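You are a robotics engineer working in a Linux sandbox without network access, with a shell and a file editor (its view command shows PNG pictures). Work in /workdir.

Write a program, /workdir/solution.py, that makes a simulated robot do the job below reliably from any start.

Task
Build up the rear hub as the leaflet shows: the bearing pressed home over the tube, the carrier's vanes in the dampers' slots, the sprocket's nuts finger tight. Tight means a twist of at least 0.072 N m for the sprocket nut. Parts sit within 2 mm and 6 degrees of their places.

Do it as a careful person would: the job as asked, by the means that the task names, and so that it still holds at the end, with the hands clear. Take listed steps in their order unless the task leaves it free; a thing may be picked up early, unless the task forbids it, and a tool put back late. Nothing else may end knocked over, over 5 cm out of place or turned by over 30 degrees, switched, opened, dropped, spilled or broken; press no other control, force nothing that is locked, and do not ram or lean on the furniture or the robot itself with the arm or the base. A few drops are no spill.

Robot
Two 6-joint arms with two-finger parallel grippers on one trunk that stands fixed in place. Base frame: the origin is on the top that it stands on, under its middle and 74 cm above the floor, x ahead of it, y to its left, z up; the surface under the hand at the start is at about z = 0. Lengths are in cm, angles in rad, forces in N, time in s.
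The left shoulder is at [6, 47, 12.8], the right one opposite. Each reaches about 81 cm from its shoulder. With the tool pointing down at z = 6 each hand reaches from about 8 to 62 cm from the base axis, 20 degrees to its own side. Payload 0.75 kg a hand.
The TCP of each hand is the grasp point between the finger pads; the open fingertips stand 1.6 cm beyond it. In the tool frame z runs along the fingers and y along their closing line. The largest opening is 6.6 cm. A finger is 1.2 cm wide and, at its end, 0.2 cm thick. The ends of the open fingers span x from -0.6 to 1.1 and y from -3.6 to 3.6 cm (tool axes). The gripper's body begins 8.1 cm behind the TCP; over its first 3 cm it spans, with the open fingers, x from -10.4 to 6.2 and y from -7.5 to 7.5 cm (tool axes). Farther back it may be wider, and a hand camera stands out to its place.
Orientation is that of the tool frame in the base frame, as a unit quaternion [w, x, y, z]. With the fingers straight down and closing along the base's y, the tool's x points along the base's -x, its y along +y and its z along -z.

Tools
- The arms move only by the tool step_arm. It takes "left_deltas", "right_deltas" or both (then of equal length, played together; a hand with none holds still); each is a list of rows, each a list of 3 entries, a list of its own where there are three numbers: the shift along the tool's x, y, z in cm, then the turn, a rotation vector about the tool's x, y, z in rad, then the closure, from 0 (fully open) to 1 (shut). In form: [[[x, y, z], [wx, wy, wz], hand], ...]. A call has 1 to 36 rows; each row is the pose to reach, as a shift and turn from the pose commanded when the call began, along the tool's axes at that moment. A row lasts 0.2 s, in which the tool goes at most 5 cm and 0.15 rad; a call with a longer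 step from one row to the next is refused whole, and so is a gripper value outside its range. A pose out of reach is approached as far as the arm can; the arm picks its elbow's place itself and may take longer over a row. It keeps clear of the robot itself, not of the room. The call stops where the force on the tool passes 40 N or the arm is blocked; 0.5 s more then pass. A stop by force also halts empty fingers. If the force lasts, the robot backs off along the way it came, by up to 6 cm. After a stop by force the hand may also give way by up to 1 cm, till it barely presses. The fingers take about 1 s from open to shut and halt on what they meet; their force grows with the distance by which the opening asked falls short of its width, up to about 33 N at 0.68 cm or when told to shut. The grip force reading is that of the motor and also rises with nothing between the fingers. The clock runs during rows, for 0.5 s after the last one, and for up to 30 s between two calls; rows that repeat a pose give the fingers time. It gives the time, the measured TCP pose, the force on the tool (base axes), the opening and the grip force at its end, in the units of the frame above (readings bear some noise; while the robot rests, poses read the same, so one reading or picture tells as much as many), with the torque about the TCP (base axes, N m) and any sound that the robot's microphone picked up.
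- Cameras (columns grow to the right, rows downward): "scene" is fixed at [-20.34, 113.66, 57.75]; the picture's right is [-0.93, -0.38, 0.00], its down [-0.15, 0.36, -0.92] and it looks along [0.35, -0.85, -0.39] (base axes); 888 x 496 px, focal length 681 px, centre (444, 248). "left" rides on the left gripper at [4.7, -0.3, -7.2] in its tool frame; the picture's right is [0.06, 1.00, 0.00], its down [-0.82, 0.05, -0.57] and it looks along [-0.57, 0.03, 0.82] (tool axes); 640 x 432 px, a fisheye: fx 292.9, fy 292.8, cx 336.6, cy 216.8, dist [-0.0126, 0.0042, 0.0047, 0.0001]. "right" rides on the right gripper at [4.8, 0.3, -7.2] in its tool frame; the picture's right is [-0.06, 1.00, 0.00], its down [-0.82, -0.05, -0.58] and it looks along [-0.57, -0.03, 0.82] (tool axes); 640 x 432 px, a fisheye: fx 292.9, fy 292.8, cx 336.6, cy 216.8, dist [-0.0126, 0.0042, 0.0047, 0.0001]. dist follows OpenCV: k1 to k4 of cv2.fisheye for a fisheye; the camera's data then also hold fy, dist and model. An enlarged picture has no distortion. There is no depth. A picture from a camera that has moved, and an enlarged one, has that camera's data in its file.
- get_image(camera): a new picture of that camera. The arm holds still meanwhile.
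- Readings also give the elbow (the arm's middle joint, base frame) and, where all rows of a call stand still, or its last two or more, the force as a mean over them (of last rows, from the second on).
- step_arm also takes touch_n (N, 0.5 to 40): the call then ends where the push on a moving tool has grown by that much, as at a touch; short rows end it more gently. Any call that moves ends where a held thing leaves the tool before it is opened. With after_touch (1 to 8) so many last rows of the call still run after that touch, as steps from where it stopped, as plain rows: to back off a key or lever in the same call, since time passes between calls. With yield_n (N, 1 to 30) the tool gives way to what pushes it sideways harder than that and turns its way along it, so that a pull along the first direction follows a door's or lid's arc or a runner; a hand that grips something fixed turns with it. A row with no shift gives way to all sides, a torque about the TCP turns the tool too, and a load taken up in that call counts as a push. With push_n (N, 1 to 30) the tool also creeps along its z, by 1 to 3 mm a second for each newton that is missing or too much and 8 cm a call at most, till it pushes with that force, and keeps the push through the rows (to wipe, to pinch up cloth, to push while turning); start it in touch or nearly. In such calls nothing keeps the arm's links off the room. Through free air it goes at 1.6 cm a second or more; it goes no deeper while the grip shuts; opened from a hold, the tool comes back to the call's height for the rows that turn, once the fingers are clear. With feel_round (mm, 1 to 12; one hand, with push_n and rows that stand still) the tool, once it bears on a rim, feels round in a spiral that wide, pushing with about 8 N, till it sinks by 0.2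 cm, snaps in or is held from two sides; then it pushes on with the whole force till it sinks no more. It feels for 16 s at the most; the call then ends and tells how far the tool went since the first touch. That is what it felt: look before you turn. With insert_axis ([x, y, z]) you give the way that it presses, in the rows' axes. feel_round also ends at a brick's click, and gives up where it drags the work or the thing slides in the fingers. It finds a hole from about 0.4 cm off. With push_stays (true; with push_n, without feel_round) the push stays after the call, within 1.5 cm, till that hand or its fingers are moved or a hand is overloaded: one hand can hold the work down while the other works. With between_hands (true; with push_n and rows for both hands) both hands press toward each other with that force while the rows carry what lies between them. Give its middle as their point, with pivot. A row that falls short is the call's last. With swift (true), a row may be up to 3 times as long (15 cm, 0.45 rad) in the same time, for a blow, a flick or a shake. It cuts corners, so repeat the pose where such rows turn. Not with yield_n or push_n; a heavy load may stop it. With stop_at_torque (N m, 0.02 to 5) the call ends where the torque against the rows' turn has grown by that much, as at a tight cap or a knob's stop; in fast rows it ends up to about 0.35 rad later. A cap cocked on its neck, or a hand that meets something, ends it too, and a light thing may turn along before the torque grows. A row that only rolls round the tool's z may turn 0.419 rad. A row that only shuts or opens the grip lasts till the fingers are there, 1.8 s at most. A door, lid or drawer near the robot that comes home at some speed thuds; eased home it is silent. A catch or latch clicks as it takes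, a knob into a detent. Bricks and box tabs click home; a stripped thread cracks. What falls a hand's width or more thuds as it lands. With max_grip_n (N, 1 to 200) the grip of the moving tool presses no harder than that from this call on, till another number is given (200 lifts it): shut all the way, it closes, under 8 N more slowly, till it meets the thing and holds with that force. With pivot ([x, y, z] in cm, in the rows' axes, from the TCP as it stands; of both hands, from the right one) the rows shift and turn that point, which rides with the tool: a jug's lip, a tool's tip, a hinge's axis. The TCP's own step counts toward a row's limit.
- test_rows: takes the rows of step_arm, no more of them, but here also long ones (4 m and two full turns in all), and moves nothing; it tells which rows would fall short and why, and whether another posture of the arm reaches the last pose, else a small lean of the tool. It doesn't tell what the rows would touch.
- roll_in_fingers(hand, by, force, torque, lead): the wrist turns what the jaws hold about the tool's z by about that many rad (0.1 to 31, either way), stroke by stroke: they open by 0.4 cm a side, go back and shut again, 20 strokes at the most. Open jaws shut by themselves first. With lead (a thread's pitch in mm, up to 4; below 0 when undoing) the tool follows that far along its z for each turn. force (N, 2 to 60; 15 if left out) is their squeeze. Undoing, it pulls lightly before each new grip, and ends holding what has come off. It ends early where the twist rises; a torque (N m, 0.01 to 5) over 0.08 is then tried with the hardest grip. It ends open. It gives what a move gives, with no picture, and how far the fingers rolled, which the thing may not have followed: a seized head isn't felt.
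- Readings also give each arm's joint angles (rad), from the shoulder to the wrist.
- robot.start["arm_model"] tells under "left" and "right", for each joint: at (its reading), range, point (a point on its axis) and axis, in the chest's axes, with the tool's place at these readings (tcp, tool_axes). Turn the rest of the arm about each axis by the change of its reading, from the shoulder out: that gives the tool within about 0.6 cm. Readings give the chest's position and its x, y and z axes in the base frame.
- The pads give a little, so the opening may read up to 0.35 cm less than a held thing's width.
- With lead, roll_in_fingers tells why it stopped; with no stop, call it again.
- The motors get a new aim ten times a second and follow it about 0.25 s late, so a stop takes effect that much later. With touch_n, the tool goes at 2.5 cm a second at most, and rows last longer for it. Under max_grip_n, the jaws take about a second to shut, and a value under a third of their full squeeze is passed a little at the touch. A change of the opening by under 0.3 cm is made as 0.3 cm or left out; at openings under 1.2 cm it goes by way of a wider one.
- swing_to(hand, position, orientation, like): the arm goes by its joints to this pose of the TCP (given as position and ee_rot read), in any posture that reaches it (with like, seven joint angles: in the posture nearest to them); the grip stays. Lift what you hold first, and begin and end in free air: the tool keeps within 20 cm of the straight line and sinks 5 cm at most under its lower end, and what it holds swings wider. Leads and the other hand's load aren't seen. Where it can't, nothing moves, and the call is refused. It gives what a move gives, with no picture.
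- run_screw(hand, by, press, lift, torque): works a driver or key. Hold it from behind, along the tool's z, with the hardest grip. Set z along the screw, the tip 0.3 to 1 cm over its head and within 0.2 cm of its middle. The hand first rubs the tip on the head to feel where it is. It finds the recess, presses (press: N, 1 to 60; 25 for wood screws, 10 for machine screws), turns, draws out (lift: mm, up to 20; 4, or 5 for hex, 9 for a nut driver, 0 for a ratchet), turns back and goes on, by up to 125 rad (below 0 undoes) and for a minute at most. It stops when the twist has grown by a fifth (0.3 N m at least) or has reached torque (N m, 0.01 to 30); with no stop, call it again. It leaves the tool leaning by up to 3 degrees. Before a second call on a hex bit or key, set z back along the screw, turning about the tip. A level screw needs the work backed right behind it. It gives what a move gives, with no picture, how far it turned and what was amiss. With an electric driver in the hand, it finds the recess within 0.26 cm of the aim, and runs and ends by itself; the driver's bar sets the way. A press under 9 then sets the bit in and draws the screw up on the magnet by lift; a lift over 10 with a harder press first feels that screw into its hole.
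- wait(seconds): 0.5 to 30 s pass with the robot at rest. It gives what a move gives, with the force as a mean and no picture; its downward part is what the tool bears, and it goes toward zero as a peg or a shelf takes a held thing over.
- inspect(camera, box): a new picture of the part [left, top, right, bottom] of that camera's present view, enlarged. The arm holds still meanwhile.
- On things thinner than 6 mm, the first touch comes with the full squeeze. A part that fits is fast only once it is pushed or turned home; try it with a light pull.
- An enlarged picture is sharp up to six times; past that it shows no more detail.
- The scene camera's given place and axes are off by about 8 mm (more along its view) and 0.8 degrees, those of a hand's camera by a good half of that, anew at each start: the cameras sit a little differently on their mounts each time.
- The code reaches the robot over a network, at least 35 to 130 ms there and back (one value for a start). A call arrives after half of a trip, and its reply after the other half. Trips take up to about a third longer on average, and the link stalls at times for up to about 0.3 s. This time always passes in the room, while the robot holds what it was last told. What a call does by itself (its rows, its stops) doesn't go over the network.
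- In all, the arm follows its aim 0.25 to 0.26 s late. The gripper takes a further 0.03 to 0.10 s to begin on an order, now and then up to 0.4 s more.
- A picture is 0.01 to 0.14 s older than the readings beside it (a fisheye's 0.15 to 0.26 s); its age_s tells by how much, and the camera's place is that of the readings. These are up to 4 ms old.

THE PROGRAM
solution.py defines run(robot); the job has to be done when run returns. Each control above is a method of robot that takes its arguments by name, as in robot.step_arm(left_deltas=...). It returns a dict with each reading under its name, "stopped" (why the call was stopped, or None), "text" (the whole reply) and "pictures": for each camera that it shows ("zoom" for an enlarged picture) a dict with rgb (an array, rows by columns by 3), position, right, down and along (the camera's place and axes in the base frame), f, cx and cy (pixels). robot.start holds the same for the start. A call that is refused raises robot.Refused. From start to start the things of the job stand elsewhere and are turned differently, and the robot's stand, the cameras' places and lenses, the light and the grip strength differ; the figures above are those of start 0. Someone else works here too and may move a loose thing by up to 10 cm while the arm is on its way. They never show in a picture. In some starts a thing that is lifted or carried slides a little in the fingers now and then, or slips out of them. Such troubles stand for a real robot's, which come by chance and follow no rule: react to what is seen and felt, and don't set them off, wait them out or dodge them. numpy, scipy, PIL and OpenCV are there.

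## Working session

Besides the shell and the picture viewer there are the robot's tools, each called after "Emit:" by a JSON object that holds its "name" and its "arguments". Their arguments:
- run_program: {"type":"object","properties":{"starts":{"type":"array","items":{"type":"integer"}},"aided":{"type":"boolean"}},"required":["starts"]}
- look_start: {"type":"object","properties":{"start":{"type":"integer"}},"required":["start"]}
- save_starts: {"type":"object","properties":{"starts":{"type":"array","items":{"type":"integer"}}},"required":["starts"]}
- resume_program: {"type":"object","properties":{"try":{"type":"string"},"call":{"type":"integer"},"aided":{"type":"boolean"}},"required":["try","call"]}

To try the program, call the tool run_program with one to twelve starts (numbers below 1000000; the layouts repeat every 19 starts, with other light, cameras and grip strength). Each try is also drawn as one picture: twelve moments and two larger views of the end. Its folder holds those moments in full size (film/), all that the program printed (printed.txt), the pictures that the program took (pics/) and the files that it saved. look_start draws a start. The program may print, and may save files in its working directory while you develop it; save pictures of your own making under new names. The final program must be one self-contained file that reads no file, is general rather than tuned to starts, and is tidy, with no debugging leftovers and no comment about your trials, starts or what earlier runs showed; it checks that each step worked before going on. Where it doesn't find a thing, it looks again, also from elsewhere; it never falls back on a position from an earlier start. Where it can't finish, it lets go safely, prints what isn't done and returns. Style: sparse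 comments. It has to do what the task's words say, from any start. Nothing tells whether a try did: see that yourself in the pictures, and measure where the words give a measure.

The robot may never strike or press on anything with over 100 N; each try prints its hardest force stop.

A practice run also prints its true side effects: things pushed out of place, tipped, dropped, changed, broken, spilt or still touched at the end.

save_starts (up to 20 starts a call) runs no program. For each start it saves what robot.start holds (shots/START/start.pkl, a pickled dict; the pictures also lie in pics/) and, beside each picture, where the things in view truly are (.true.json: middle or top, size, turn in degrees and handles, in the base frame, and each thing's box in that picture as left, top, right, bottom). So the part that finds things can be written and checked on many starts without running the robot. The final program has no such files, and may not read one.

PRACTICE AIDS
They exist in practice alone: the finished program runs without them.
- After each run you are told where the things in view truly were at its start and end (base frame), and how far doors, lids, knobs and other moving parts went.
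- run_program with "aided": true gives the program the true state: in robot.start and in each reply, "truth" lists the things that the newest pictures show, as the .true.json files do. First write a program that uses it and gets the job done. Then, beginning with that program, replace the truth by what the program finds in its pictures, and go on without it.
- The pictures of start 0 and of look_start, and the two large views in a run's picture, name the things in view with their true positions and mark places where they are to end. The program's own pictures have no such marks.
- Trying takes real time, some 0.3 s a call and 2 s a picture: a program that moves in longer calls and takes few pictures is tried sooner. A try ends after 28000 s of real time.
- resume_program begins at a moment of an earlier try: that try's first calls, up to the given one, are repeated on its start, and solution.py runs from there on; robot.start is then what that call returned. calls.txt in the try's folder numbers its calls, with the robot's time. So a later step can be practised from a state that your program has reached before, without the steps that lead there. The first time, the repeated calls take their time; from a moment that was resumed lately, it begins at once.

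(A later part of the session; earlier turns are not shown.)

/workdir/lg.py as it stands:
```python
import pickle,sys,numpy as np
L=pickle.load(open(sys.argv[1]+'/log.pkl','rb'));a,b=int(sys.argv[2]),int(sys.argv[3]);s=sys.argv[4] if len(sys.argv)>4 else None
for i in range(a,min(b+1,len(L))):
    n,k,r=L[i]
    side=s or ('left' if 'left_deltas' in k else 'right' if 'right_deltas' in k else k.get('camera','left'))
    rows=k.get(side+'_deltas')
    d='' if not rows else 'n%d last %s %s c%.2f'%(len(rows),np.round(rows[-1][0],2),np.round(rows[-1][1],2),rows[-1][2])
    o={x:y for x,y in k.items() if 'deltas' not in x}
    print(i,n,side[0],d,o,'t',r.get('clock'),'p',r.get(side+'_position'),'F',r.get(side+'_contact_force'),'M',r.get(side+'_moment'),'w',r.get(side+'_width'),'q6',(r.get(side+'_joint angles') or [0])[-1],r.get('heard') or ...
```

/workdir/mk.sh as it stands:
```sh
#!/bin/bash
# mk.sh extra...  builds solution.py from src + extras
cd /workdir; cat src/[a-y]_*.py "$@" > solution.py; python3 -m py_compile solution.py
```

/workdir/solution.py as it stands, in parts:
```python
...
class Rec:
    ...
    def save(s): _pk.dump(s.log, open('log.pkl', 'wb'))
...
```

```bash
cd /workdir && for s in 301 302; do echo == $s; grep -B14 -A8 'not in its seat' runs/042_start$s/trace.txt | cut -c1-190; done; for s in 301 305; do echo == $s; grep -B7 -A7 'row 3.*held thing' runs/042_start$s/trace.txt | cut -c1-170; done
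```

```text
== 301
 146    identify tube 3 [24.4 -0.9  4. ] 12.0 -> 0.30 ('(24.34 -0.24 1.16 | 162.9 tilt 6.8)', 'true d(-0.1 0.0) z[1.0, 5.8] yaw 0 tilt 0')
 152    identify tube 3 [24.3 -0.5  3.5] 0.9 -> 0.26 ('(24.35 -0.44 0.99 | 0.3 tilt 4.5)', 'true d(-0.1 0.1) z[1.0, 5.8] yaw 0 tilt 0')
 152    FIND tube  fitted (24.39 -0.82 1.11 | -17.2 tilt 0.0)
 152 STEP 2 insert ['bearing'] t 0
 152  GRASP bearing right (14.55 -8.16 0.00 | 0.0 tilt 0.0) span 40 cost 0.0 q5 0.2 w 3.55/5.2 tilt 0
 155    match r bearing 0.78 n174 [-0.29 0.11 0.00 deg | 0.11 0.01 -0.10] true d(0.0 -0.3) z[0.0, 1.2] yaw 0 tilt 0
 164    lower left -0.01 push 1.5
 165    grasped w 3.55 push 6.2 [0.00 0.00 0.00 deg | 0.13 0.00 0.10]
 168    held 0.11/0.73 slid 0.06 [-0.20 0.36 0.01 deg | 0.14 -0.01 0.14] w 3.53 true d(-0.1 0.0) z[10.3, 11.5] yaw 0 tilt 0
 169    match r hub 0.76 n296 [-0.10 -0.16 -0.42 deg | -0.05 0.18 -0.07] true d(-0.2 0.0) z[0.0, 7.1] yaw 2 tilt 0
 178    held 0.12/0.72 slid 0.01 [-0.19 0.40 0.00 deg | 0.14 -0.01 0.15] w 3.55 true d(-0.1 0.1) z[7.4, 8.6] yaw 0 tilt 0
 182    lower left 0.19 push 13.2
 182    let go (24.35 -0.63 6.49 | 72.6 tilt 0.1) hand tilt 0
 185    match r bearing 0.25 n165 [0.05 0.24 0.00 deg | 0.01 0.02 0.26] true d(-0.2 0.0) z[6.1, 8.0] yaw 0 tilt 9
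 185 !! HITCH the bearing is not in its seat
 185  LOOK FOR bearing
 191    match r hub 0.80 n484 [-0.10 0.02 0.23 deg | -0.06 0.01 0.01] true d(-0.1 0.0) z[0.0, 7.1] yaw 1 tilt 0
 191    identify bearing 3 [24.4 -0.6  4. ] 12.0 -> 0.33 ('(24.33 -0.59 6.45 | -17.5 tilt 8.2)', 'true d(-0.1 0.1) z[6.1, 8.0] yaw 0 tilt 9')
 197    identify bearing 3 [24.3 -0.7  7. ] 0.8 -> 0.40 ('(24.34 -0.58 6.36 | -0.4 tilt 8.1)', 'true d(-0.1 0.1) z[6.1, 8.0] yaw 0 tilt 9')
 197    FIND bearing  fitted (24.33 -0.61 5.85 | -17.4 tilt 0.0)
 197 STEP 3 press_bearing [] t 0
 199    match r hub 0.77 n342 [-0.07 -0.20 -0.11 deg | 0.07 -0.02 -0.00] true d(-0.2 0.0) z[0.0, 7.1] yaw 2 tilt 0
 204    lower left 0.96 push 7.6
== 302
 158    identify tube 3 [24.4 -1.6  3.6] 0.9 -> 0.51 ('(24.38 -1.66 5.81 | 0.1 tilt 179.0)', 'true d(-0.5 -0.3) z[1.0, 5.8] yaw 0 tilt 0')
 158    FIND tube  fitted (24.28 -1.70 1.09 | 75.4 tilt 0.0)
 158 STEP 2 insert ['bearing'] t 0
 158  GRASP bearing right (13.98 -15.97 0.00 | 67.0 tilt 0.0) span 32 cost 0.0 q5 0.1 w 3.55/5.2 tilt 0
 161    match r bearing 0.78 n174 [-0.03 0.33 -0.00 deg | -0.01 0.01 -0.17] true d(-0.7 -0.2) z[0.0, 1.2] yaw 0 tilt 0
 169    lower left -0.06 push 1.0
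 170    grasped w 3.56 push 3.5 [0.00 0.00 0.00 deg | 0.07 0.00 0.15]
 173    held 0.10/0.72 slid 0.08 [-0.37 0.02 0.00 deg | 0.04 -0.01 0.21] w 3.56 true d(-0.6 -0.5) z[10.1, 11.3] yaw 0 tilt 0
 174    match r hub 0.72 n298 [-0.09 0.15 -0.36 deg | 0.20 0.03 -0.15] true d(-0.5 -0.4) z[0.0, 7.1] yaw -0 tilt 0
 183    held 0.09/0.78 slid 0.02 [-0.46 0.15 0.00 deg | 0.04 -0.01 0.22] w 3.56 true d(-0.6 -0.4) z[7.2, 8.4] yaw 0 tilt 1
 185    lower left 0.63 push 6.2
 186    feel z 6.98 : it sank and bears again, or is held from two sides; the commanded pose is now t
 186    let go (24.29 -1.46 6.51 | 76.2 tilt 0.4) hand tilt 1
 189    match r bearing 0.30 n162 [0.07 -0.07 0.00 deg | -0.09 0.04 0.32] true d(-0.4 -0.3) z[5.6, 8.7] yaw 0 tilt 24
 189 !! HITCH the bearing is not in its seat
 189  LOOK FOR bearing
 195    match r hub 0.69 n483 [-0.01 0.12 0.13 deg | 0.05 0.10 0.00] true d(-0.4 -0.5) z[0.0, 7.1] yaw -0 tilt 0
 195    identify bearing 3 [24.3 -1.5  4. ] 12.0 -> 0.32 ('(24.41 -1.19 6.64 | -0.4 tilt 25.4)', 'true d(-0.5 -0.5) z[5.6, 8.7] yaw 0 tilt 24')
 201    identify bearing 3 [24.3 -1.4  7.2] 0.8 -> 0.45 ('(24.46 -1.19 6.51 | -1.7 tilt 24.2)', 'true d(-0.5 -0.5) z[5.6, 8.7] yaw 0 tilt 24')
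 201    FIND bearing askew  (24.46 -1.19 6.51 | -1.7 tilt 24.2)
 201  GRASP bearing right (24.46 -1.19 6.51 | -1.7 tilt 24.2) span 49 cost 1.9 q5 0.0 w 3.55/4.9 tilt 7
 203    match r bearing 0.78 n166 [0.17 0.17 -0.00 deg | 0.02 -0.01 -0.07] true d(-0.6 -0.5) z[5.6, 8.7] yaw 0 tilt 24
 210    lower left -0.16 push 0.6
== 301
 770    roll 5.24 q5 2.51 z 9.10 Mz -0.02 w 1.20 [-0.3, -1.4, 0.2] 
 774    roll 5.24 q5 2.51 z 8.96 Mz 0.03 w 1.20 [-0.9, -1.1, -0.2] 
 778    roll 5.24 q5 2.51 z 8.85 Mz 0.03 w 1.20 [-0.2, -1.1, 0.3] 
 782    roll 5.24 q5 2.51 z 8.78 Mz 0.04 w 1.20 [-0.1, -0.3, -0.5] 
 786    roll 5.24 q5 -1.56 z 8.77 Mz -0.07 w 1.20 [1.7, 1.3, 0.2] : the torque grew by the amount a
 787    roll 0.07 q5 -1.52 z 8.76 Mz 0.12 w 1.20 [0.5, -0.5, 2.5] 
 788    roll 0.07 q5 -1.45 z 8.76 Mz 0.11 w 1.20 [0.0, -0.5, 1.7] 
 789 !! HITCH stopped in row 3 (right hand): the held thing left the tool; the commanded pose is now the measured one
 791    lane (array([24.324, -0.794]), array([24.324, -0.794])) []
 793    match r sprocket 0.82 n291 [-0.12 -0.03 0.94 deg | 0.32 0.20 0.04] true d(-0.1 0.0) z[7.7, 8.3] yaw 2 tilt 0
 794    match r nut 0.70 n114 [-0.02 0.17 13.31 deg | -0.02 -0.01 -0.67] true d(-0.1 0.1) z[8.3, 9.3] yaw 1 tilt 0
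 794    match r nut 0.71 n114 [-0.04 0.39 13.30 deg | -0.03 -0.01 -0.65] true d(-0.1 0.1) z[8.3, 9.3] yaw 1 tilt 0
 794    match r nut 0.71 n114 [-0.00 0.46 13.31 deg | -0.03 -0.01 -0.64] true d(-0.1 0.1) z[8.3, 9.3] yaw 1 tilt 0
 794    match r nut 0.71 n115 [-0.04 0.46 13.28 deg | -0.03 -0.02 -0.64] true d(-0.1 0.1) z[8.3, 9.3] yaw 1 tilt 0
 801    lower left 0.03 push 1.2
== 305
 689    roll 5.23 q5 2.84 z 9.22 Mz -0.02 w 1.22 [0.7, -0.1, 0.5] 
 693    roll 5.24 q5 2.85 z 9.04 Mz 0.01 w 1.22 [1.3, -1.7, -0.3] 
 697    roll 5.23 q5 2.84 z 8.98 Mz 0.01 w 1.22 [1.1, -2.4, 0.3] 
 701    roll 5.24 q5 2.84 z 8.96 Mz 0.01 w 1.22 [1.9, -2.7, 1.1] 
 705    roll 5.24 q5 2.84 z 8.90 Mz 0.00 w 1.22 [0.1, 1.8, -0.2] 
 709    roll 5.24 q5 2.84 z 8.66 Mz 0.03 w 1.22 [0.2, 0.1, 0.0] 
 713    roll 5.24 q5 -1.10 z 8.67 Mz -0.05 w 1.18 [-0.6, 1.2, -0.2]  the torque grew by the amount as
 714 !! HITCH stopped in row 3 (left hand): the held thing left the tool; the commanded pose is now the measured one
 716    lane (array([20.07 ,  0.491]), array([21.,  0.])) []
 718    match l sprocket 0.72 n263 [-0.32 0.01 -0.03 deg | -0.29 -0.38 -0.01] true d(-0.3 -0.1) z[7.7, 8.3] yaw -0 tilt 0
 719    match l nut 0.64 n119 [0.18 -0.06 38.17 deg | 0.03 -0.03 -0.61] true d(-0.2 -0.2) z[8.3, 9.3] yaw 0 tilt 0
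 719    match l nut 0.63 n119 [0.19 -0.11 38.20 deg | 0.04 -0.03 -0.59] true d(-0.2 -0.2) z[8.3, 9.3] yaw 0 tilt 0
 719    match l nut 0.63 n119 [0.17 -0.17 38.20 deg | 0.05 -0.02 -0.58] true d(-0.2 -0.2) z[8.3, 9.3] yaw 0 tilt 0
 719    match l nut 0.61 n116 [0.32 -0.06 -21.84 deg | 0.05 -0.02 -0.56] true d(-0.2 -0.2) z[8.3, 9.3] yaw 0 tilt 0
 730    lower left 0.02 push 0.1
```

```bash
cd /workdir && awk '$1>=801 && $1<=812' runs/042_start301/trace.txt | cut -c1-170; awk '$1>=730 && $1<=742' runs/042_start305/trace.txt | cut -c1-170; python3 lg.py runs/042_start301 783 790 | cut -c1-250;  python3 lg.py runs/042_start305 710 715 | cut -c1-250; grep -h -B1 'STEP' runs/04[12]*/trace.txt | grep roll | awk '{print $9}' | sort -n | uniq -c
```

```text
 801    lower left 0.03 push 1.2
 802    bear 0 z 8.79 [0.8, 2.0, 0.1] snap 
 804    roll 4.77 q5 -1.58 z 8.79 Mz -0.25 w 1.20 [-0.7, 1.3, -0.2] : the torque grew by the amount a
 805    roll 0.07 q5 -1.55 z 8.78 Mz 0.12 w 1.20 [0.1, -0.6, -0.2] 
 806    roll 0.07 q5 -1.50 z 8.78 Mz 0.21 w 1.22 [0.6, 0.2, 4.3] 
 808 STEP 14 centre_carrier [] t 1480
 810    match r sprocket 0.85 n288 [-0.31 0.20 -0.49 deg | -0.13 -0.12 -0.06] true d(-0.2 0.1) z[7.7, 8.3] yaw 1 tilt 0
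 810    match r carrier 0.70 n192 [-0.00 -0.00 -0.40 deg | -0.00 -0.05 0.07] true d(-0.2 0.2) z[5.4, 10.0] yaw 2 tilt 0
 810    match r hub 0.79 n83 [0.00 -0.00 -0.13 deg | 0.07 -0.15 0.07] true d(-0.2 0.1) z[0.0, 7.1] yaw 1 tilt 0
 810    PLAY [0.00 -0.00 0.07 deg | 0.07 -0.13 0.00]
 810  GRASP carrier right (24.30 -0.58 5.33 | -17.3 tilt 0.0) span 50 cost 0.0 q5 -0.1 w 3.50/5.0 tilt 0
 812    match r sprocket 0.77 n330 [-0.17 0.03 0.06 deg | 0.02 0.06 0.06] true d(-0.2 0.0) z[7.7, 8.3] yaw 1 tilt 0
 730    lower left 0.02 push 0.1
 731    bear 0 z 8.65 [0.9, -2.7, 0.5]  
 733    roll 4.74 q5 -1.13 z 8.50 Mz -0.15 w 1.22 [0.1, 0.5, 1.1]  the torque grew by the amount as
 734    roll 0.07 q5 -1.10 z 8.50 Mz 0.20 w 1.22 [1.1, -1.3, 1.4] 
 736 STEP 13 fit_nut [4] t 1332
 736  GRASP nut right (7.28 5.23 0.00 | 37.2 tilt 0.0) span 52 cost 0.0 q5 1.4 w 1.20/2.8 tilt 0
 740    match r nut 0.72 n127 [0.08 0.03 -3.50 deg | -0.01 -0.04 0.06] true d(-0.3 -0.1) z[0.0, 1.1] yaw 0 tilt 0
783 step_arm r n1 last [0. 0. 0.] [0. 0. 0.] c0.61 {} t 1445.6 p [26.07, -3.35, 10.29] F [-1.3, -1.6, -1.3] M [0.06, -0.07, -0.02] w 2.6 q6 2.51  
784 step_arm r n16 last [0.   0.   0.11] [ 0.    0.   -5.24] c0.61 {} t 1449.4 p [26.15, -3.28, 10.29] F [1.7, 1.3, -0.1] M [0.03, -0.02, -0.04] w 2.6 q6 -2.716  
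785 step_arm r n1 last [0. 0. 0.] [0. 0. 0.] c1.00 {} t 1450.5 p [26.25, -3.33, 10.3] F [-0.2, 0.9, 1.2] M [-0.02, 0.04, -0.02] w 1.2 q6 -2.717  
786 step_arm r n35 last [0. 0. 0.] [0.   0.   5.24] c1.00 {'stop_at_torque': 0.1} t 1452.9 p [26.46, -3.56, 10.27] F [1.7, 1.3, 0.2] M [-0.05, -0.01, -0.07] w 1.2 q6 -1.564  stopped in row 9 (right hand): the torque grew by the amount
787 step_arm r n3 last [0. 0. 0.] [0.   0.   0.07] c1.00 {} t 1454.1 p [26.47, -3.57, 10.27] F [0.5, -0.5, 2.5] M [-0.18, 0.03, 0.12] w 1.2 q6 -1.522  
788 step_arm r n3 last [0. 0. 0.] [0.   0.   0.07] c1.00 {} t 1455.2 p [26.51, -3.59, 10.27] F [0.0, -0.5, 1.7] M [-0.08, 0.09, 0.11] w 1.2 q6 -1.454  
789 step_arm r n3 last [0. 0. 0.] [0.   0.   0.07] c1.00 {} t 1456.3 p [26.88, -3.75, 10.26] F [2.1, -0.9, 1.0] M [-0.07, 0.03, -0.01] w 0.0 q6 -1.37  stopped in row 3 (right hand): the held thing left the tool;
790 step_arm r n1 last [0. 0. 0.] [0. 0. 0.] c0.85 {} t 1457.3 p [26.87, -3.76, 10.26] F [-0.5, -1.3, -1.3] M [0.04, -0.06, 0.03] w 1.01 q6 -1.37  
710 step_arm l n1 last [0. 0. 0.] [0. 0. 0.] c0.61 {} t 1297.6 p [23.32, -2.25, 10.12] F [-1.6, 2.9, -1.4] M [-0.08, 0.01, 0.03] w 2.59 q6 -2.843  
711 step_arm l n16 last [0.   0.   0.07] [ 0.    0.   -5.24] c0.61 {} t 1301.4 p [23.31, -2.37, 10.17] F [0.7, -1.9, -0.2] M [0.05, 0.04, -0.02] w 2.59 q6 2.388  
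712 step_arm l n1 last [0. 0. 0.] [0. 0. 0.] c1.00 {} t 1302.6 p [23.26, -2.38, 10.16] F [0.0, -0.9, -0.1] M [0.02, 0.04, 0.01] w 1.18 q6 2.388  
713 step_arm l n35 last [0. 0. 0.] [0.   0.   5.24] c1.00 {'stop_at_torque': 0.1} t 1305.2 p [23.02, -2.2, 10.15] F [-0.6, 1.2, -0.2] M [-0.08, -0.01, -0.05] w 1.18 q6 1.096  stopped in row 9 (left hand): the torque grew by the amount 
714 step_arm l n3 last [0. 0. 0.] [0.   0.   0.07] c1.00 {} t 1306.5 p [22.57, -2.32, 10.17] F [-0.8, 1.2, 0.4] M [0.01, 0.02, 0.03] w 0.0 q6 1.037  stopped in row 3 (left hand): the held thing left the tool; 
715 step_arm l n1 last [0. 0. 0.] [0. 0. 0.] c0.85 {} t 1307.5 p [22.56, -2.23, 10.17] F [-0.8, 2.7, -0.9] M [-0.05, 0.0, 0.04] w 0.99 q6 1.037  
      8 0.16
     15 0.17
      4 0.18
      6 0.19
     17 0.20
      5 0.21
      8 0.22
      3 0.23
      2 0.24
      2 0.25
      2 0.27
```

```bash
cd /workdir && rm -rf src_v8 && cp -r src src_v8 && ./mk.sh && md5sum solution.py && grep -c "truth\|open(\|pickle" solution.py
```

```text
d869c37cca8fd45caa51f22e6a337ead  solution.py
0
```

Emit:
{"name": "run_program", "arguments": {"starts": [400,401,402,403,404,405,406,407,408,409,410,411]}}

```text
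start 400: the program ran to its end; ended at 1153 s after 708 calls; force stops 0; side effects: none; picture: runs/043_start400/film.png
truly, at the start (base frame, cm): rear wheel hub middle [29.2, 9.0, 3.5], turned -88.0 degrees; distance tube middle [15.8, 1.5, 2.4], turned -160.0 degrees; rubber damper middle [10.2, -20.0, 1.2], turned -155.0 degrees; rubber damper middle [7.1, -9.9, 1.2], turned 23.0 degrees; rubber damper middle [42.2, -19.3, 1.2], turned -36.0 degrees; rubber damper middle [35.6, -28.7, 1.2], turned -87.0 degrees; sprocket carrier middle [27.7, -12.7, 2.3], turned -77.0 degrees; rear sprocket middle [29.5, 26.0, 2.5], turned -90.0 degrees; wheel bearing middle [19.6, -34.3, 0.6], turned -117.0 degrees; sprocket nut middle [8.4, 32.2, 0.5], turned -35.0 degrees; sprocket nut middle [7.0, 5.1, 0.5], turned 94.0 degrees; sprocket nut middle [10.9, 8.5, 0.5], turned 78.0 degrees; sprocket nut middle [19.9, 36.7, 0.5], turned -11.0 degrees
truly, at the end (base frame, cm): rear wheel hub middle [20.1, 1.2, 3.5], turned -93.0 degrees; distance tube middle [20.0, 1.3, 3.4], turned -155.0 degrees; rubber damper middle [20.3, 5.0, 5.8], turned 87.0 degrees; sprocket carrier middle [20.1, 1.3, 7.7], turned -92.0 degrees; rear sprocket middle [20.2, 1.3, 8.0], turned 177.0 degrees; sprocket nut middle [17.1, 4.6, 8.8], turned -40.0 degrees; sprocket nut middle [16.8, -1.8, 8.8], turned 110.0 degrees; sprocket nut middle [23.2, -2.0, 8.8], turned 83.0 degrees; sprocket nut middle [23.5, 4.3, 8.8], turned -89.0 degrees
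tube: the tube does not go in

start 401: the program ran to its end; ended at 1110 s after 663 calls; force stops 0; side effects: none; picture: runs/043_start401/film.png
truly, at the start (base frame, cm): rear wheel hub middle [30.7, -7.5, 3.5], turned -89.0 degrees; distance tube middle [40.2, -21.7, 2.4], turned 91.0 degrees; rubber damper middle [13.8, 1.3, 1.2], turned -133.0 degrees; rubber damper middle [6.7, -14.9, 1.2], turned 125.0 degrees; rubber damper middle [31.7, -27.0, 1.2], turned 114.0 degrees; rubber damper middle [43.7, -15.1, 1.2], turned -17.0 degrees; sprocket carrier middle [50.5, -38.1, 2.3], turned -155.0 degrees; rear sprocket middle [34.5, 21.0, 2.5], turned -90.0 degrees; wheel bearing middle [14.1, 10.5, 0.6], turned 68.0 degrees; sprocket nut middle [39.9, 7.5, 0.5], turned 57.0 degrees; sprocket nut middle [33.4, 7.9, 0.5], turned 147.0 degrees; sprocket nut middle [47.6, 1.0, 0.5], turned -96.0 degrees; sprocket nut middle [8.2, 24.8, 0.5], turned 106.0 degrees; leaflet middle [61.7, 4.4, 13.3], turned -87.0 degrees
truly, at the end (base frame, cm): rear wheel hub middle [20.5, 0.0, 3.5], turned -88.0 degrees; distance tube middle [20.6, -0.1, 3.4], turned 112.0 degrees; rubber damper middle [20.6, -3.8, 5.8], turned -88.0 degrees; rubber damper middle [16.7, -0.2, 5.8], turned -178.0 degrees; rubber damper middle [24.4, 0.1, 5.8], turned 2.0 degrees; sprocket carrier middle [20.5, -0.1, 7.7], turned -88.0 degrees; rear sprocket middle [20.5, 0.0, 8.0], turned -178.0 degrees; wheel bearing middle [20.5, 0.0, 6.5], turned 67.0 degrees; sprocket nut middle [23.6, 3.2, 8.8], turned 25.0 degrees; sprocket nut middle [17.2, 3.0, 8.8], turned 53.0 degrees; sprocket nut middle [23.8, -3.1, 8.8], turned -93.0 degrees; sprocket nut middle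 [17.4, -3.4, 8.8], turned 113.0 degrees

start 402: the program ran to its end; ended at 1151 s after 688 calls; force stops 0; side effects: none; picture: runs/043_start402/film.png
truly, at the start (base frame, cm): rear wheel hub middle [38.1, -6.7, 3.5], turned -86.0 degrees; distance tube middle [18.9, -40.2, 2.4], turned -139.0 degrees; rubber damper middle [21.2, -12.0, 1.2], turned 30.0 degrees; rubber damper middle [13.7, -27.3, 1.2], turned -137.0 degrees; rubber damper middle [32.1, -44.4, 1.2], turned 145.0 degrees; rubber damper middle [43.1, -42.6, 1.2], turned -24.0 degrees; sprocket carrier middle [32.1, -26.4, 2.3], turned -88.0 degrees; rear sprocket middle [34.5, 11.0, 2.5], turned -90.0 degrees; wheel bearing middle [20.4, 7.0, 0.6], turned -113.0 degrees; sprocket nut middle [44.0, 12.6, 0.5], turned 75.0 degrees; sprocket nut middle [18.7, -4.5, 0.5], turned 8.0 degrees; sprocket nut middle [14.1, -17.6, 0.5], turned 151.0 degrees; sprocket nut middle [36.5, 23.5, 0.5], turned -96.0 degrees; leaflet middle [57.5, -12.7, 13.3], turned -92.0 degrees
truly, at the end (base frame, cm): rear wheel hub middle [20.9, -1.3, 3.5], turned -90.0 degrees; rubber damper middle [24.8, -1.3, 5.8], turned 0.0 degrees; rubber damper middle [17.1, -1.3, 5.8], turned -180.0 degrees; rubber damper middle [21.0, 2.5, 5.8], turned 90.0 degrees; sprocket carrier middle [20.9, -1.3, 7.7], turned -90.0 degrees; rear sprocket middle [20.9, -1.2, 8.0], turned -90.0 degrees; wheel bearing middle [20.9, -1.3, 6.5], turned -113.0 degrees; sprocket nut middle [17.7, 1.9, 8.8], turned 53.0 degrees; sprocket nut middle [17.7, -4.5, 8.8], turned -84.0 degrees; sprocket nut middle [24.1, -4.5, 8.8], turned 143.0 degrees; sprocket nut middle [24.1, 1.9, 8.8], turned -99.0 degrees

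start 403: the program ran to its end; ended at 1118 s after 673 calls; force stops 0; side effects: none; picture: runs/043_start403/film.png
truly, at the start (base frame, cm): rear wheel hub middle [43.4, 1.9, 3.5], turned -154.0 degrees; distance tube middle [8.3, 10.1, 2.4], turned 143.0 degrees; rubber damper middle [28.1, -5.4, 1.2], turned 37.0 degrees; rubber damper middle [28.7, -18.8, 1.2], turned -175.0 degrees; rubber damper middle [41.0, -38.2, 1.2], turned 133.0 degrees; rubber damper middle [25.7, -30.7, 1.2], turned 82.0 degrees; sprocket carrier middle [43.2, -19.5, 2.3], turned -13.0 degrees; rear sprocket middle [39.5, 26.0, 2.5], turned -90.0 degrees; wheel bearing middle [29.0, 11.3, 0.6], turned 64.0 degrees; sprocket nut middle [19.5, -7.3, 0.5], turned -149.0 degrees; sprocket nut middle [22.6, 7.7, 0.5], turned -40.0 degrees; sprocket nut middle [25.4, 24.9, 0.5], turned 107.0 degrees; sprocket nut middle [39.9, 17.8, 0.5], turned 20.0 degrees; leaflet middle [67.4, 11.6, 13.3], turned -90.0 degrees
truly, at the end (base frame, cm): rear wheel hub middle [21.8, -2.4, 3.5], turned -153.0 degrees; rubber damper middle [25.2, -0.7, 5.8], turned 26.0 degrees; rubber damper middle [23.5, -5.8, 5.8], turned -64.0 degrees; rubber damper middle [18.3, -4.1, 5.8], turned -154.0 degrees; rubber damper middle [20.1, 1.1, 5.8], turned 116.0 degrees; sprocket carrier middle [21.8, -2.3, 7.7], turned 26.0 degrees; rear sprocket middle [21.8, -2.3, 8.0], turned -154.0 degrees; wheel bearing middle [21.8, -2.4, 6.5], turned 71.0 degrees; sprocket nut middle [26.0, -3.8, 8.8], turned -161.0 degrees; sprocket nut middle [20.3, -6.5, 8.8], turned -159.0 degrees; sprocket nut middle [23.2, 2.0, 8.8], turned 64.0 degrees; sprocket nut middle [17.5, -0.8, 8.8], turned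 3.0 degrees
tube: the nut is not where it was

start 404: the program ran to its end; ended at 1306 s after 799 calls; force stops 0; side effects: none; picture: runs/043_start404/film.png
truly, at the start (base frame, cm): rear wheel hub middle [42.1, 8.0, 3.5], turned -161.0 degrees; distance tube middle [21.5, -24.0, 2.4], turned 156.0 degrees; rubber damper middle [16.3, 2.7, 1.2], turned -168.0 degrees; rubber damper middle [37.4, -42.3, 1.2], turned -5.0 degrees; rubber damper middle [47.2, -35.5, 1.2], turned -52.0 degrees; rubber damper middle [49.2, -15.6, 1.2], turned -177.0 degrees; sprocket carrier middle [34.2, -12.4, 2.3], turned -57.0 degrees; rear sprocket middle [39.5, 26.0, 2.5], turned -90.0 degrees; wheel bearing middle [27.4, 16.5, 0.6], turned 37.0 degrees; sprocket nut middle [19.4, -13.0, 0.5], turned 132.0 degrees; sprocket nut middle [26.5, 6.7, 0.5], turned 64.0 degrees; sprocket nut middle [29.2, 39.2, 0.5], turned -6.0 degrees; leaflet middle [66.1, 8.1, 13.3], turned -91.0 degrees
truly, at the end (base frame, cm): rear wheel hub middle [24.5, -0.8, 3.5], turned -147.0 degrees; rubber damper middle [21.3, -3.0, 5.8], turned -146.0 degrees; rubber damper middle [26.7, -4.0, 5.8], turned -56.0 degrees; rubber damper middle [27.8, 1.3, 5.8], turned 34.0 degrees; sprocket carrier middle [24.6, -0.8, 7.7], turned -56.0 degrees; rear sprocket middle [24.6, -0.7, 8.0], turned -147.0 degrees; wheel bearing middle [24.5, -0.8, 6.5], turned 0.0 degrees; sprocket nut middle [29.0, -1.7, 8.8], turned 144.0 degrees; sprocket nut middle [23.7, -5.2, 8.8], turned -37.0 degrees; sprocket nut middle [25.5, 3.6, 8.8], turned 27.0 degrees; sprocket nut middle [20.2, 0.1, 8.8], turned -64.0 degrees
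tube: stopped in row 1 (left hand): the held thing left the tool; the commanded pose is now the measured one
tube: the hub is not where it was
nut 4: the nut is not where it was

start 405: the program ran to its end; ended at 1284 s after 764 calls; force stops 0; side effects: none; picture: runs/043_start405/film.png
truly, at the start (base frame, cm): rear wheel hub middle [27.5, 6.0, 3.5], turned -80.0 degrees; distance tube middle [20.5, -8.3, 2.4], turned 4.0 degrees; rubber damper middle [28.7, -28.6, 1.2], turned 147.0 degrees; rubber damper middle [13.2, -29.7, 1.2], turned 88.0 degrees; rubber damper middle [48.9, -26.6, 1.2], turned -113.0 degrees; rubber damper middle [7.7, -12.3, 1.2], turned -134.0 degrees; sprocket carrier middle [39.5, -11.8, 2.3], turned -77.0 degrees; rear sprocket middle [34.5, 26.0, 2.5], turned -90.0 degrees; wheel bearing middle [43.5, -34.9, 0.6], turned 125.0 degrees; sprocket nut middle [20.1, 33.7, 0.5], turned 14.0 degrees; sprocket nut middle [36.4, 18.5, 0.5], turned -49.0 degrees; sprocket nut middle [11.3, -3.9, 0.5], turned 103.0 degrees; sprocket nut middle [10.6, 20.2, 0.5], turned 57.0 degrees; leaflet middle [59.6, 13.6, 13.3], turned -93.0 degrees
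truly, at the end (base frame, cm): rear wheel hub middle [23.8, -0.5, 3.5], turned -86.0 degrees; distance tube middle [23.8, -0.5, 3.4], turned -2.0 degrees; rubber damper middle [19.9, -0.8, 5.8], turned -176.0 degrees; rubber damper middle [24.0, -4.4, 5.8], turned -86.0 degrees; rubber damper middle [23.5, 3.4, 5.8], turned 94.0 degrees; sprocket carrier middle [23.8, -0.5, 7.7], turned -86.0 degrees; rear sprocket middle [23.7, -0.5, 8.0], turned -176.0 degrees; wheel bearing middle [23.8, -0.5, 6.5], turned 174.0 degrees; sprocket nut middle [20.3, 2.4, 8.8], turned -63.0 degrees; sprocket nut middle [20.8, -3.9, 8.8], turned -82.0 degrees; sprocket nut middle [27.2, -3.5, 8.8], turned -35.0 degrees; sprocket nut middle [26.7, 2.9, 8.8], turned 46.0 degrees
tube: the hand does not get to its place

start 406: the program ran to its end; ended at 1046 s after 635 calls; force stops 0; side effects: none; picture: runs/043_start406/film.png
truly, at the start (base frame, cm): rear wheel hub middle [31.5, 12.1, 3.5], turned -71.0 degrees; distance tube middle [7.2, 12.3, 2.4], turned -3.0 degrees; rubber damper middle [14.4, -18.0, 1.2], turned -50.0 degrees; rubber damper middle [50.5, -15.1, 1.2], turned 37.0 degrees; rubber damper middle [56.8, -26.0, 1.2], turned 18.0 degrees; rubber damper middle [18.1, -36.9, 1.2], turned -89.0 degrees; sprocket carrier middle [32.3, -10.5, 2.3], turned -88.0 degrees; rear sprocket middle [34.5, 31.0, 2.5], turned -90.0 degrees; wheel bearing middle [6.6, 7.2, 0.6], turned 117.0 degrees; sprocket nut middle [4.9, 17.5, 0.5], turned 12.0 degrees; sprocket nut middle [27.8, 42.8, 0.5], turned 68.0 degrees; sprocket nut middle [17.3, 11.0, 0.5], turned 19.0 degrees; sprocket nut middle [10.6, 28.4, 0.5], turned 24.0 degrees; leaflet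 middle [57.0, 19.0, 13.3], turned -89.0 degrees
truly, at the end (base frame, cm): rear wheel hub middle [20.2, 0.0, 3.5], turned -69.0 degrees; distance tube middle [20.2, 0.0, 3.4], turned 19.0 degrees; rubber damper middle [21.5, -3.6, 5.8], turned -70.0 degrees; sprocket carrier middle [20.1, 0.0, 7.7], turned -70.0 degrees; rear sprocket middle [20.1, 0.1, 8.0], turned -159.0 degrees; wheel bearing middle [20.2, 0.0, 6.5], turned 109.0 degrees; sprocket nut middle [18.2, -4.1, 8.8], turned 13.0 degrees; sprocket nut middle [16.1, 1.9, 8.8], turned 13.0 degrees; sprocket nut middle [22.0, 4.1, 8.8], turned 12.0 degrees; sprocket nut middle [24.2, -1.9, 8.8], turned 13.0 degrees; leaflet middle [57.0, 19.0, 13.3], turned -89.0 degrees
bearing: the bearing needs another grip

start 407: the program ran to its end; ended at 1297 s after 750 calls; force stops 0; side effects: none; picture: runs/043_start407/film.png
truly, at the start (base frame, cm): rear wheel hub middle [33.0, -6.3, 3.5], turned -82.0 degrees; distance tube middle [21.2, 2.0, 2.4], turned -167.0 degrees; rubber damper middle [29.3, -32.6, 1.2], turned -91.0 degrees; rubber damper middle [23.2, -23.6, 1.2], turned 171.0 degrees; rubber damper middle [13.7, -33.1, 1.2], turned 68.0 degrees; rubber damper middle [38.7, -39.8, 1.2], turned 38.0 degrees; sprocket carrier middle [45.4, -25.4, 2.3], turned -109.0 degrees; rear sprocket middle [39.5, 16.0, 2.5], turned -90.0 degrees; wheel bearing middle [13.4, 0.2, 0.6], turned 23.0 degrees; sprocket nut middle [10.2, -9.2, 0.5], turned 97.0 degrees; sprocket nut middle [17.6, 14.7, 0.5], turned 24.0 degrees; sprocket nut middle [29.4, 12.0, 0.5], turned 153.0 degrees; sprocket nut middle [32.5, 26.6, 0.5], turned 32.0 degrees; leaflet middle [66.0, -6.4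, 13.3], turned -89.0 degrees
truly, at the end (base frame, cm): rear wheel hub middle [25.6, -0.6, 3.5], turned -84.0 degrees; distance tube middle [25.7, -0.5, 3.4], turned -169.0 degrees; rubber damper middle [26.0, -4.3, 5.8], turned -84.0 degrees; rubber damper middle [21.7, -1.0, 5.8], turned -175.0 degrees; rubber damper middle [25.2, 3.2, 5.8], turned 96.0 degrees; sprocket carrier middle [25.7, -0.6, 7.7], turned -84.0 degrees; rear sprocket middle [25.7, -0.6, 8.0], turned -174.0 degrees; wheel bearing middle [25.6, -0.6, 6.5], turned -38.0 degrees; sprocket nut middle [29.2, -3.5, 8.8], turned 88.0 degrees; sprocket nut middle [28.6, 2.8, 8.8], turned 30.0 degrees; sprocket nut middle [22.8, -4.1, 8.8], turned 130.0 degrees; sprocket nut middle [22.2, 2.2, 8.8], turned -2.0 degrees
sprocket: the sprocket slipped out of the fingers
sprocket: the sprocket slipped out of the fingers

start 408: the program ran to its end; ended at 1066 s after 618 calls; force stops 0; side effects: none; picture: runs/043_start408/film.png
truly, at the start (base frame, cm): rear wheel hub middle [30.5, -5.0, 3.5], turned -80.0 degrees; distance tube middle [23.4, -25.2, 2.4], turned 53.0 degrees; rubber damper middle [11.3, -25.2, 1.2], turned -97.0 degrees; rubber damper middle [41.7, -48.6, 1.2], turned 30.0 degrees; rubber damper middle [46.7, -0.8, 1.2], turned 32.0 degrees; rubber damper middle [25.1, -44.7, 1.2], turned -112.0 degrees; sprocket carrier middle [35.2, -26.0, 2.3], turned 45.0 degrees; rear sprocket middle [39.5, 16.0, 2.5], turned -90.0 degrees; wheel bearing middle [42.5, -40.6, 0.6], turned 166.0 degrees; sprocket nut middle [31.1, 30.3, 0.5], turned 79.0 degrees; sprocket nut middle [48.8, 20.2, 0.5], turned 105.0 degrees; sprocket nut middle [11.2, 19.5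, 0.5], turned -33.0 degrees; sprocket nut middle [49.4, 6.2, 0.5], turned -89.0 degrees; leaflet middle [63.2, -5.6, 13.3], turned -95.0 degrees
truly, at the end (base frame, cm): rear wheel hub middle [24.0, -1.1, 3.5], turned -83.0 degrees; distance tube middle [24.1, -1.1, 3.4], turned 77.0 degrees; rubber damper middle [20.2, -1.5, 5.8], turned -173.0 degrees; rubber damper middle [23.6, 2.7, 5.8], turned 96.0 degrees; rubber damper middle [27.9, -0.6, 5.8], turned 6.0 degrees; sprocket carrier middle [24.0, -1.1, 7.7], turned 97.0 degrees; rear sprocket middle [24.0, -1.0, 8.0], turned -174.0 degrees; wheel bearing middle [24.0, -1.1, 6.5], turned -146.0 degrees; sprocket nut middle [21.2, -4.6, 8.8], turned -16.0 degrees; sprocket nut middle [20.5, 1.7, 8.8], turned 58.0 degrees; sprocket nut middle [26.8, 2.5, 8.8], turned -30.0 degrees; sprocket nut middle [27.5, -3.9, 8.8], turned -94.0 degrees

start 409: the program ran to its end; ended at 1146 s after 686 calls; force stops 1, the hardest at 40 N; side effects: none; picture: runs/043_start409/film.png
truly, at the start (base frame, cm): rear wheel hub middle [13.7, 13.1, 3.5], turned 103.0 degrees; distance tube middle [34.7, -44.5, 2.4], turned 24.0 degrees; rubber damper middle [20.7, -5.0, 1.2], turned 152.0 degrees; rubber damper middle [8.9, -8.2, 1.2], turned -148.0 degrees; rubber damper middle [50.5, -38.1, 1.2], turned -7.0 degrees; rubber damper middle [20.6, -25.7, 1.2], turned -124.0 degrees; sprocket carrier middle [39.3, -23.9, 2.3], turned 5.0 degrees; rear sprocket middle [39.5, 16.0, 2.5], turned -90.0 degrees; wheel bearing middle [36.8, -36.1, 0.6], turned 48.0 degrees; sprocket nut middle [29.1, 22.2, 0.5], turned 35.0 degrees; sprocket nut middle [45.3, 0.3, 0.5], turned 111.0 degrees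; sprocket nut middle [32.7, 1.6, 0.5], turned -99.0 degrees; sprocket nut middle [22.9, 25.4, 0.5], turned 100.0 degrees; leaflet middle [65.4, -15.5, 13.3], turned -90.0 degrees
truly, at the end (base frame, cm): rear wheel hub middle [20.4, 0.0, 3.5], turned 104.0 degrees; rubber damper middle [19.6, 3.8, 5.8], turned 104.0 degrees; rubber damper middle [16.8, -0.9, 5.8], turned -166.0 degrees; rubber damper middle [24.3, 0.9, 5.8], turned 13.0 degrees; rubber damper middle [21.4, -3.7, 5.8], turned -76.0 degrees; sprocket carrier middle [20.5, 0.0, 7.7], turned 13.0 degrees; rear sprocket middle [20.5, 0.0, 8.0], turned -166.0 degrees; wheel bearing middle [20.4, 0.0, 6.5], turned 106.0 degrees; sprocket nut middle [16.7, 2.3, 8.8], turned 6.0 degrees; sprocket nut middle [24.3, -2.4, 8.8], turned 66.0 degrees; sprocket nut middle [22.9, 3.8, 8.8], turned -114.0 degrees; sprocket nut middle [18.1, -3.9, 8.8], turned 66.0 degrees
tube: stopped in row 8 (left hand): the force on the tool passed its limit at 40 N (the readings are from after the stop); the commanded pose is now the measured one

start 410: the program ran to its end; ended at 1169 s after 674 calls; force stops 0; side effects: none; picture: runs/043_start410/film.png
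truly, at the start (base frame, cm): rear wheel hub middle [30.0, -5.1, 3.5], turned -86.0 degrees; distance tube middle [38.4, -43.3, 2.4], turned 158.0 degrees; rubber damper middle [21.8, -19.2, 1.2], turned 24.0 degrees; rubber damper middle [21.5, -31.2, 1.2], turned -180.0 degrees; rubber damper middle [43.9, -7.6, 1.2], turned 159.0 degrees; rubber damper middle [22.4, -40.8, 1.2], turned -70.0 degrees; sprocket carrier middle [44.2, -23.7, 2.3], turned 36.0 degrees; rear sprocket middle [39.5, 16.0, 2.5], turned -90.0 degrees; wheel bearing middle [39.1, -37.7, 0.6], turned 180.0 degrees; sprocket nut middle [19.0, -0.6, 0.5], turned -120.0 degrees; sprocket nut middle [52.6, 5.3, 0.5], turned -4.0 degrees; sprocket nut middle [15.4, -0.6, 0.5], turned 110.0 degrees; sprocket nut middle [27.6, 31.5, 0.5], turned 124.0 degrees; leaflet middle [66.3, -1.7, 13.3], turned -89.0 degrees
truly, at the end (base frame, cm): rear wheel hub middle [23.0, -1.0, 3.5], turned -86.0 degrees; distance tube middle [23.1, -1.0, 3.4], turned -133.0 degrees; rubber damper middle [23.3, -4.8, 5.8], turned -86.0 degrees; rubber damper middle [19.1, -1.4, 5.8], turned -175.0 degrees; rubber damper middle [22.8, 2.8, 5.8], turned 95.0 degrees; rubber damper middle [26.9, -0.7, 5.8], turned 5.0 degrees; sprocket carrier middle [23.0, -1.1, 7.7], turned 95.0 degrees; rear sprocket middle [23.1, -1.1, 8.0], turned -176.0 degrees; wheel bearing middle [23.0, -1.0, 6.5], turned -131.0 degrees; sprocket nut middle [19.6, 1.8, 8.8], turned 176.0 degrees; sprocket nut middle [20.1, -4.6, 8.8], turned -67.0 degrees; sprocket nut middle [26.5, -4.0, 8.8], turned 87.0 degrees; sprocket nut middle [25.9, 2.3, 8.8], turned 72.0 degrees
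damper 3: the damper is not where it was

start 411: the program ran to its end; ended at 1125 s after 695 calls; force stops 0; side effects: none; picture: runs/043_start411/film.png
truly, at the start (base frame, cm): rear wheel hub middle [32.9, 3.6, 3.5], turned 92.0 degrees; distance tube middle [31.1, -33.2, 2.4], turned -149.0 degrees; rubber damper middle [45.7, -34.7, 1.2], turned 89.0 degrees; rubber damper middle [19.6, -13.0, 1.2], turned -8.0 degrees; rubber damper middle [21.0, -29.3, 1.2], turned -55.0 degrees; rubber damper middle [40.5, -40.8, 1.2], turned 89.0 degrees; sprocket carrier middle [31.9, -15.6, 2.3], turned -78.0 degrees; rear sprocket middle [34.5, 21.0, 2.5], turned -90.0 degrees; wheel bearing middle [20.3, 0.4, 0.6], turned 46.0 degrees; sprocket nut middle [15.7, 22.7, 0.5], turned -117.0 degrees; sprocket nut middle [14.8, 1.0, 0.5], turned 144.0 degrees; sprocket nut middle [34.6, 28.4, 0.5], turned 147.0 degrees; sprocket nut middle [21.9, 6.4, 0.5], turned -68.0 degrees; leaflet middle [57.5, -6.3, 13.3], turned -80.0 degrees
truly, at the end (base frame, cm): rear wheel hub middle [23.6, -1.0, 3.5], turned 91.0 degrees; distance tube middle [23.6, -1.0, 3.4], turned -113.0 degrees; rubber damper middle [23.6, 2.9, 5.8], turned 91.0 degrees; rubber damper middle [27.5, -0.9, 5.8], turned 1.0 degrees; rubber damper middle [23.7, -4.8, 5.8], turned -89.0 degrees; rubber damper middle [19.8, -1.0, 5.8], turned -179.0 degrees; sprocket carrier middle [23.6, -1.0, 7.7], turned -89.0 degrees; rear sprocket middle [23.7, -1.0, 8.0], turned -180.0 degrees; wheel bearing middle [23.6, -1.0, 6.5], turned 69.0 degrees; sprocket nut middle [20.5, -4.2, 8.8], turned -114.0 degrees; sprocket nut middle [20.4, 2.2, 8.8], turned 141.0 degrees;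 sprocket nut middle [26.9, -4.1, 8.8], turned 143.0 degrees; sprocket nut middle [26.8, 2.3, 8.8], turned -96.0 degrees
```

View /workdir/runs/043_start409/film.png

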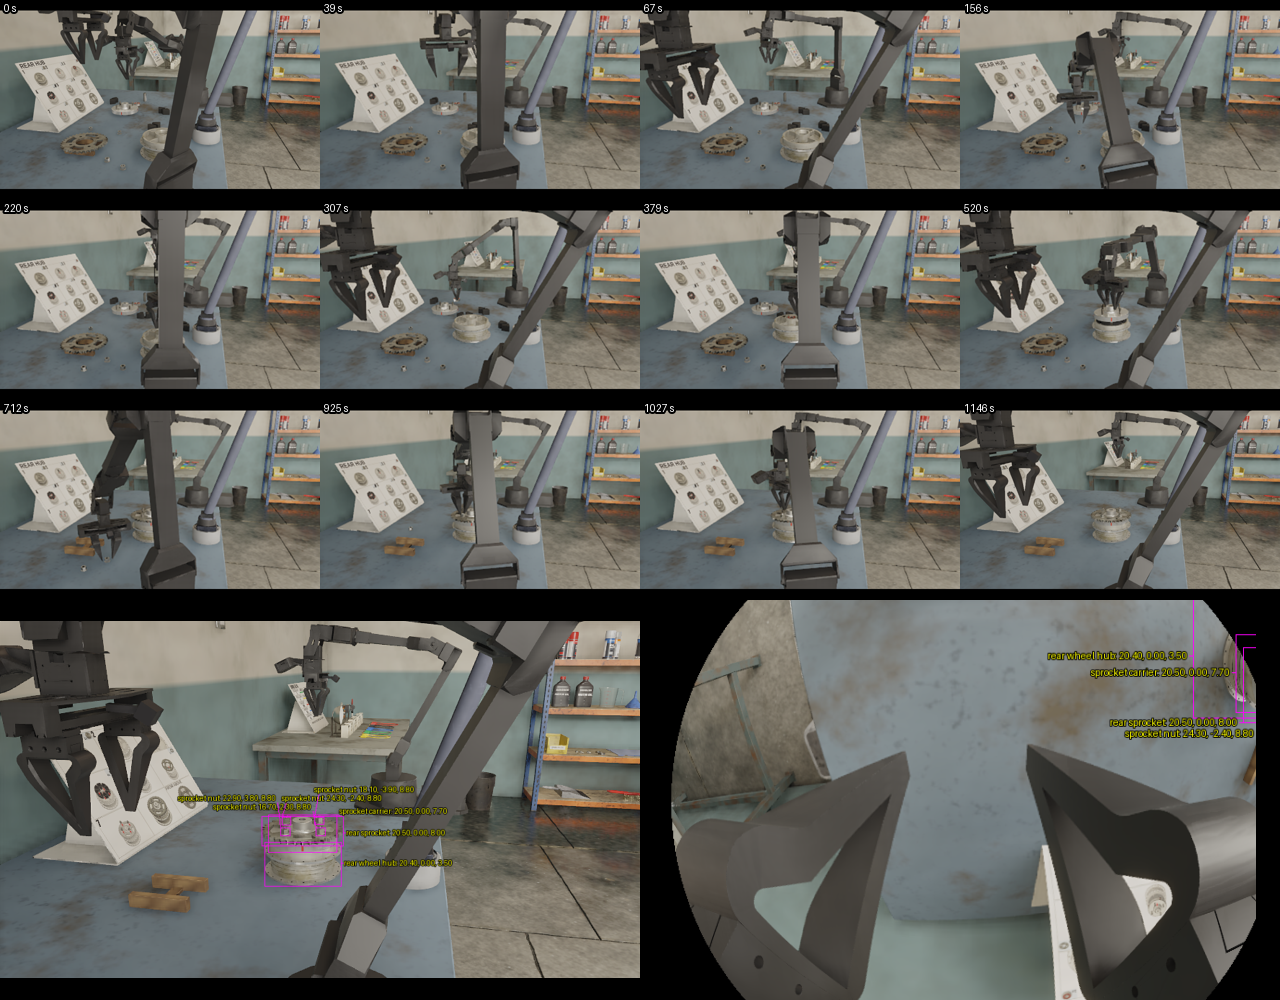

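```bash
cd /workdir; ls runs/043_start409 runs/043_start409/film; grep -n ' drag \|dragged\|held thing left\|passed its limit' runs/04[12]*/trace.txt runs/03[5-7]*/trace.txt | grep -B1 'HITCH' | cut -c1-170
```

```text
runs/043_start409:
calls.txt
film
film.png
pics
printed.txt
solution.py

runs/043_start409/film:
00_0s.png
01_39s.png
02_67s.png
03_156s.png
04_220s.png
05_307s.png
06_379s.png
07_520s.png
08_712s.png
09_925s.png
10_1027s.png
11_1146s.png
runs/041_start268/trace.txt:222: 586    dragged [-0.66 -0.73 -2.54 deg | -0.14 -0.34 -0.00]
runs/041_start268/trace.txt:242: 635 !! HITCH stopped in row 3 (right hand): the held thing left the tool; the commanded pose is now the measured one
--
runs/041_start276/trace.txt:36: 122    drag [0.00 0.00 0.00 deg | 4.04 14.24 -0.09]
runs/041_start276/trace.txt:37: 123 !! HITCH stopped in row 8 (left hand): the force on the tool passed its limit at 40 N (the readings are from after the stop); the comm
--
runs/042_start301/trace.txt:18:  81    drag [-0.00 0.00 0.00 deg | 6.10 -12.30 -0.03]
runs/042_start301/trace.txt:19:  82 !! HITCH stopped in row 19 (left hand): the held thing left the tool; the commanded pose is now the measured one
--
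runs/042_start301/trace.txt:33: 101    dragged [-0.98 0.11 -0.76 deg | 0.01 0.42 0.19]
runs/042_start301/trace.txt:289: 789 !! HITCH stopped in row 3 (right hand): the held thing left the tool; the commanded pose is now the measured one
--
runs/042_start305/trace.txt:38: 127    dragged [-1.98 0.44 -1.83 deg | 0.23 1.44 0.01]
runs/042_start305/trace.txt:260: 714 !! HITCH stopped in row 3 (left hand): the held thing left the tool; the commanded pose is now the measured one
--
runs/035_start233/trace.txt:49: 195    dragged [0.93 -0.30 2.04 deg | -0.24 -0.03 0.15]
runs/035_start233/trace.txt:322: 940 !! HITCH stopped in row 3 (left hand): the held thing left the tool; the commanded pose is now the measured one
--
runs/035_start235/trace.txt:29: 105    dragged [-1.04 -1.08 -0.21 deg | 0.28 1.61 0.66]
runs/035_start235/trace.txt:157: 440 !! HITCH stopped in row 3 (left hand): the held thing left the tool; the commanded pose is now the measured one
--
runs/036_start252/trace.txt:38: 161    drag [0.00 0.00 0.00 deg | -10.11 -19.38 0.09]
runs/036_start252/trace.txt:39: 163 !! HITCH stopped in row 6 (left hand): the held thing left the tool; the commanded pose is now the measured one
```

```bash
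cd /workdir && cat > x14.py <<'EOF'
import numpy as np
from PIL import Image
def run(robot):
    r = robot.start
    step = np.array([-4.32, 14.18, -0.12]) / 22
    for k in range(14):
        r = robot.step_arm(left_deltas=[[list(map(float, step)), [0, 0, 0], 1.0]] * 2)
        print(k, r['left_position'], r['left_contact_force'], r['left_moment'], r['left_width'], (r['stopped'] or '')[:80])
        if k in (5, 9) or r['stopped']:
            Image.fromarray(robot.get_image(camera='scene')['pictures']['scene']['rgb']).save(f's{k}.png')
            Image.fromarray(robot.get_image(camera='left')['pictures']['left']['rgb']).save(f'l{k}.png')
EOF
cp x14.py solution.py
```

```text
(no output)
```

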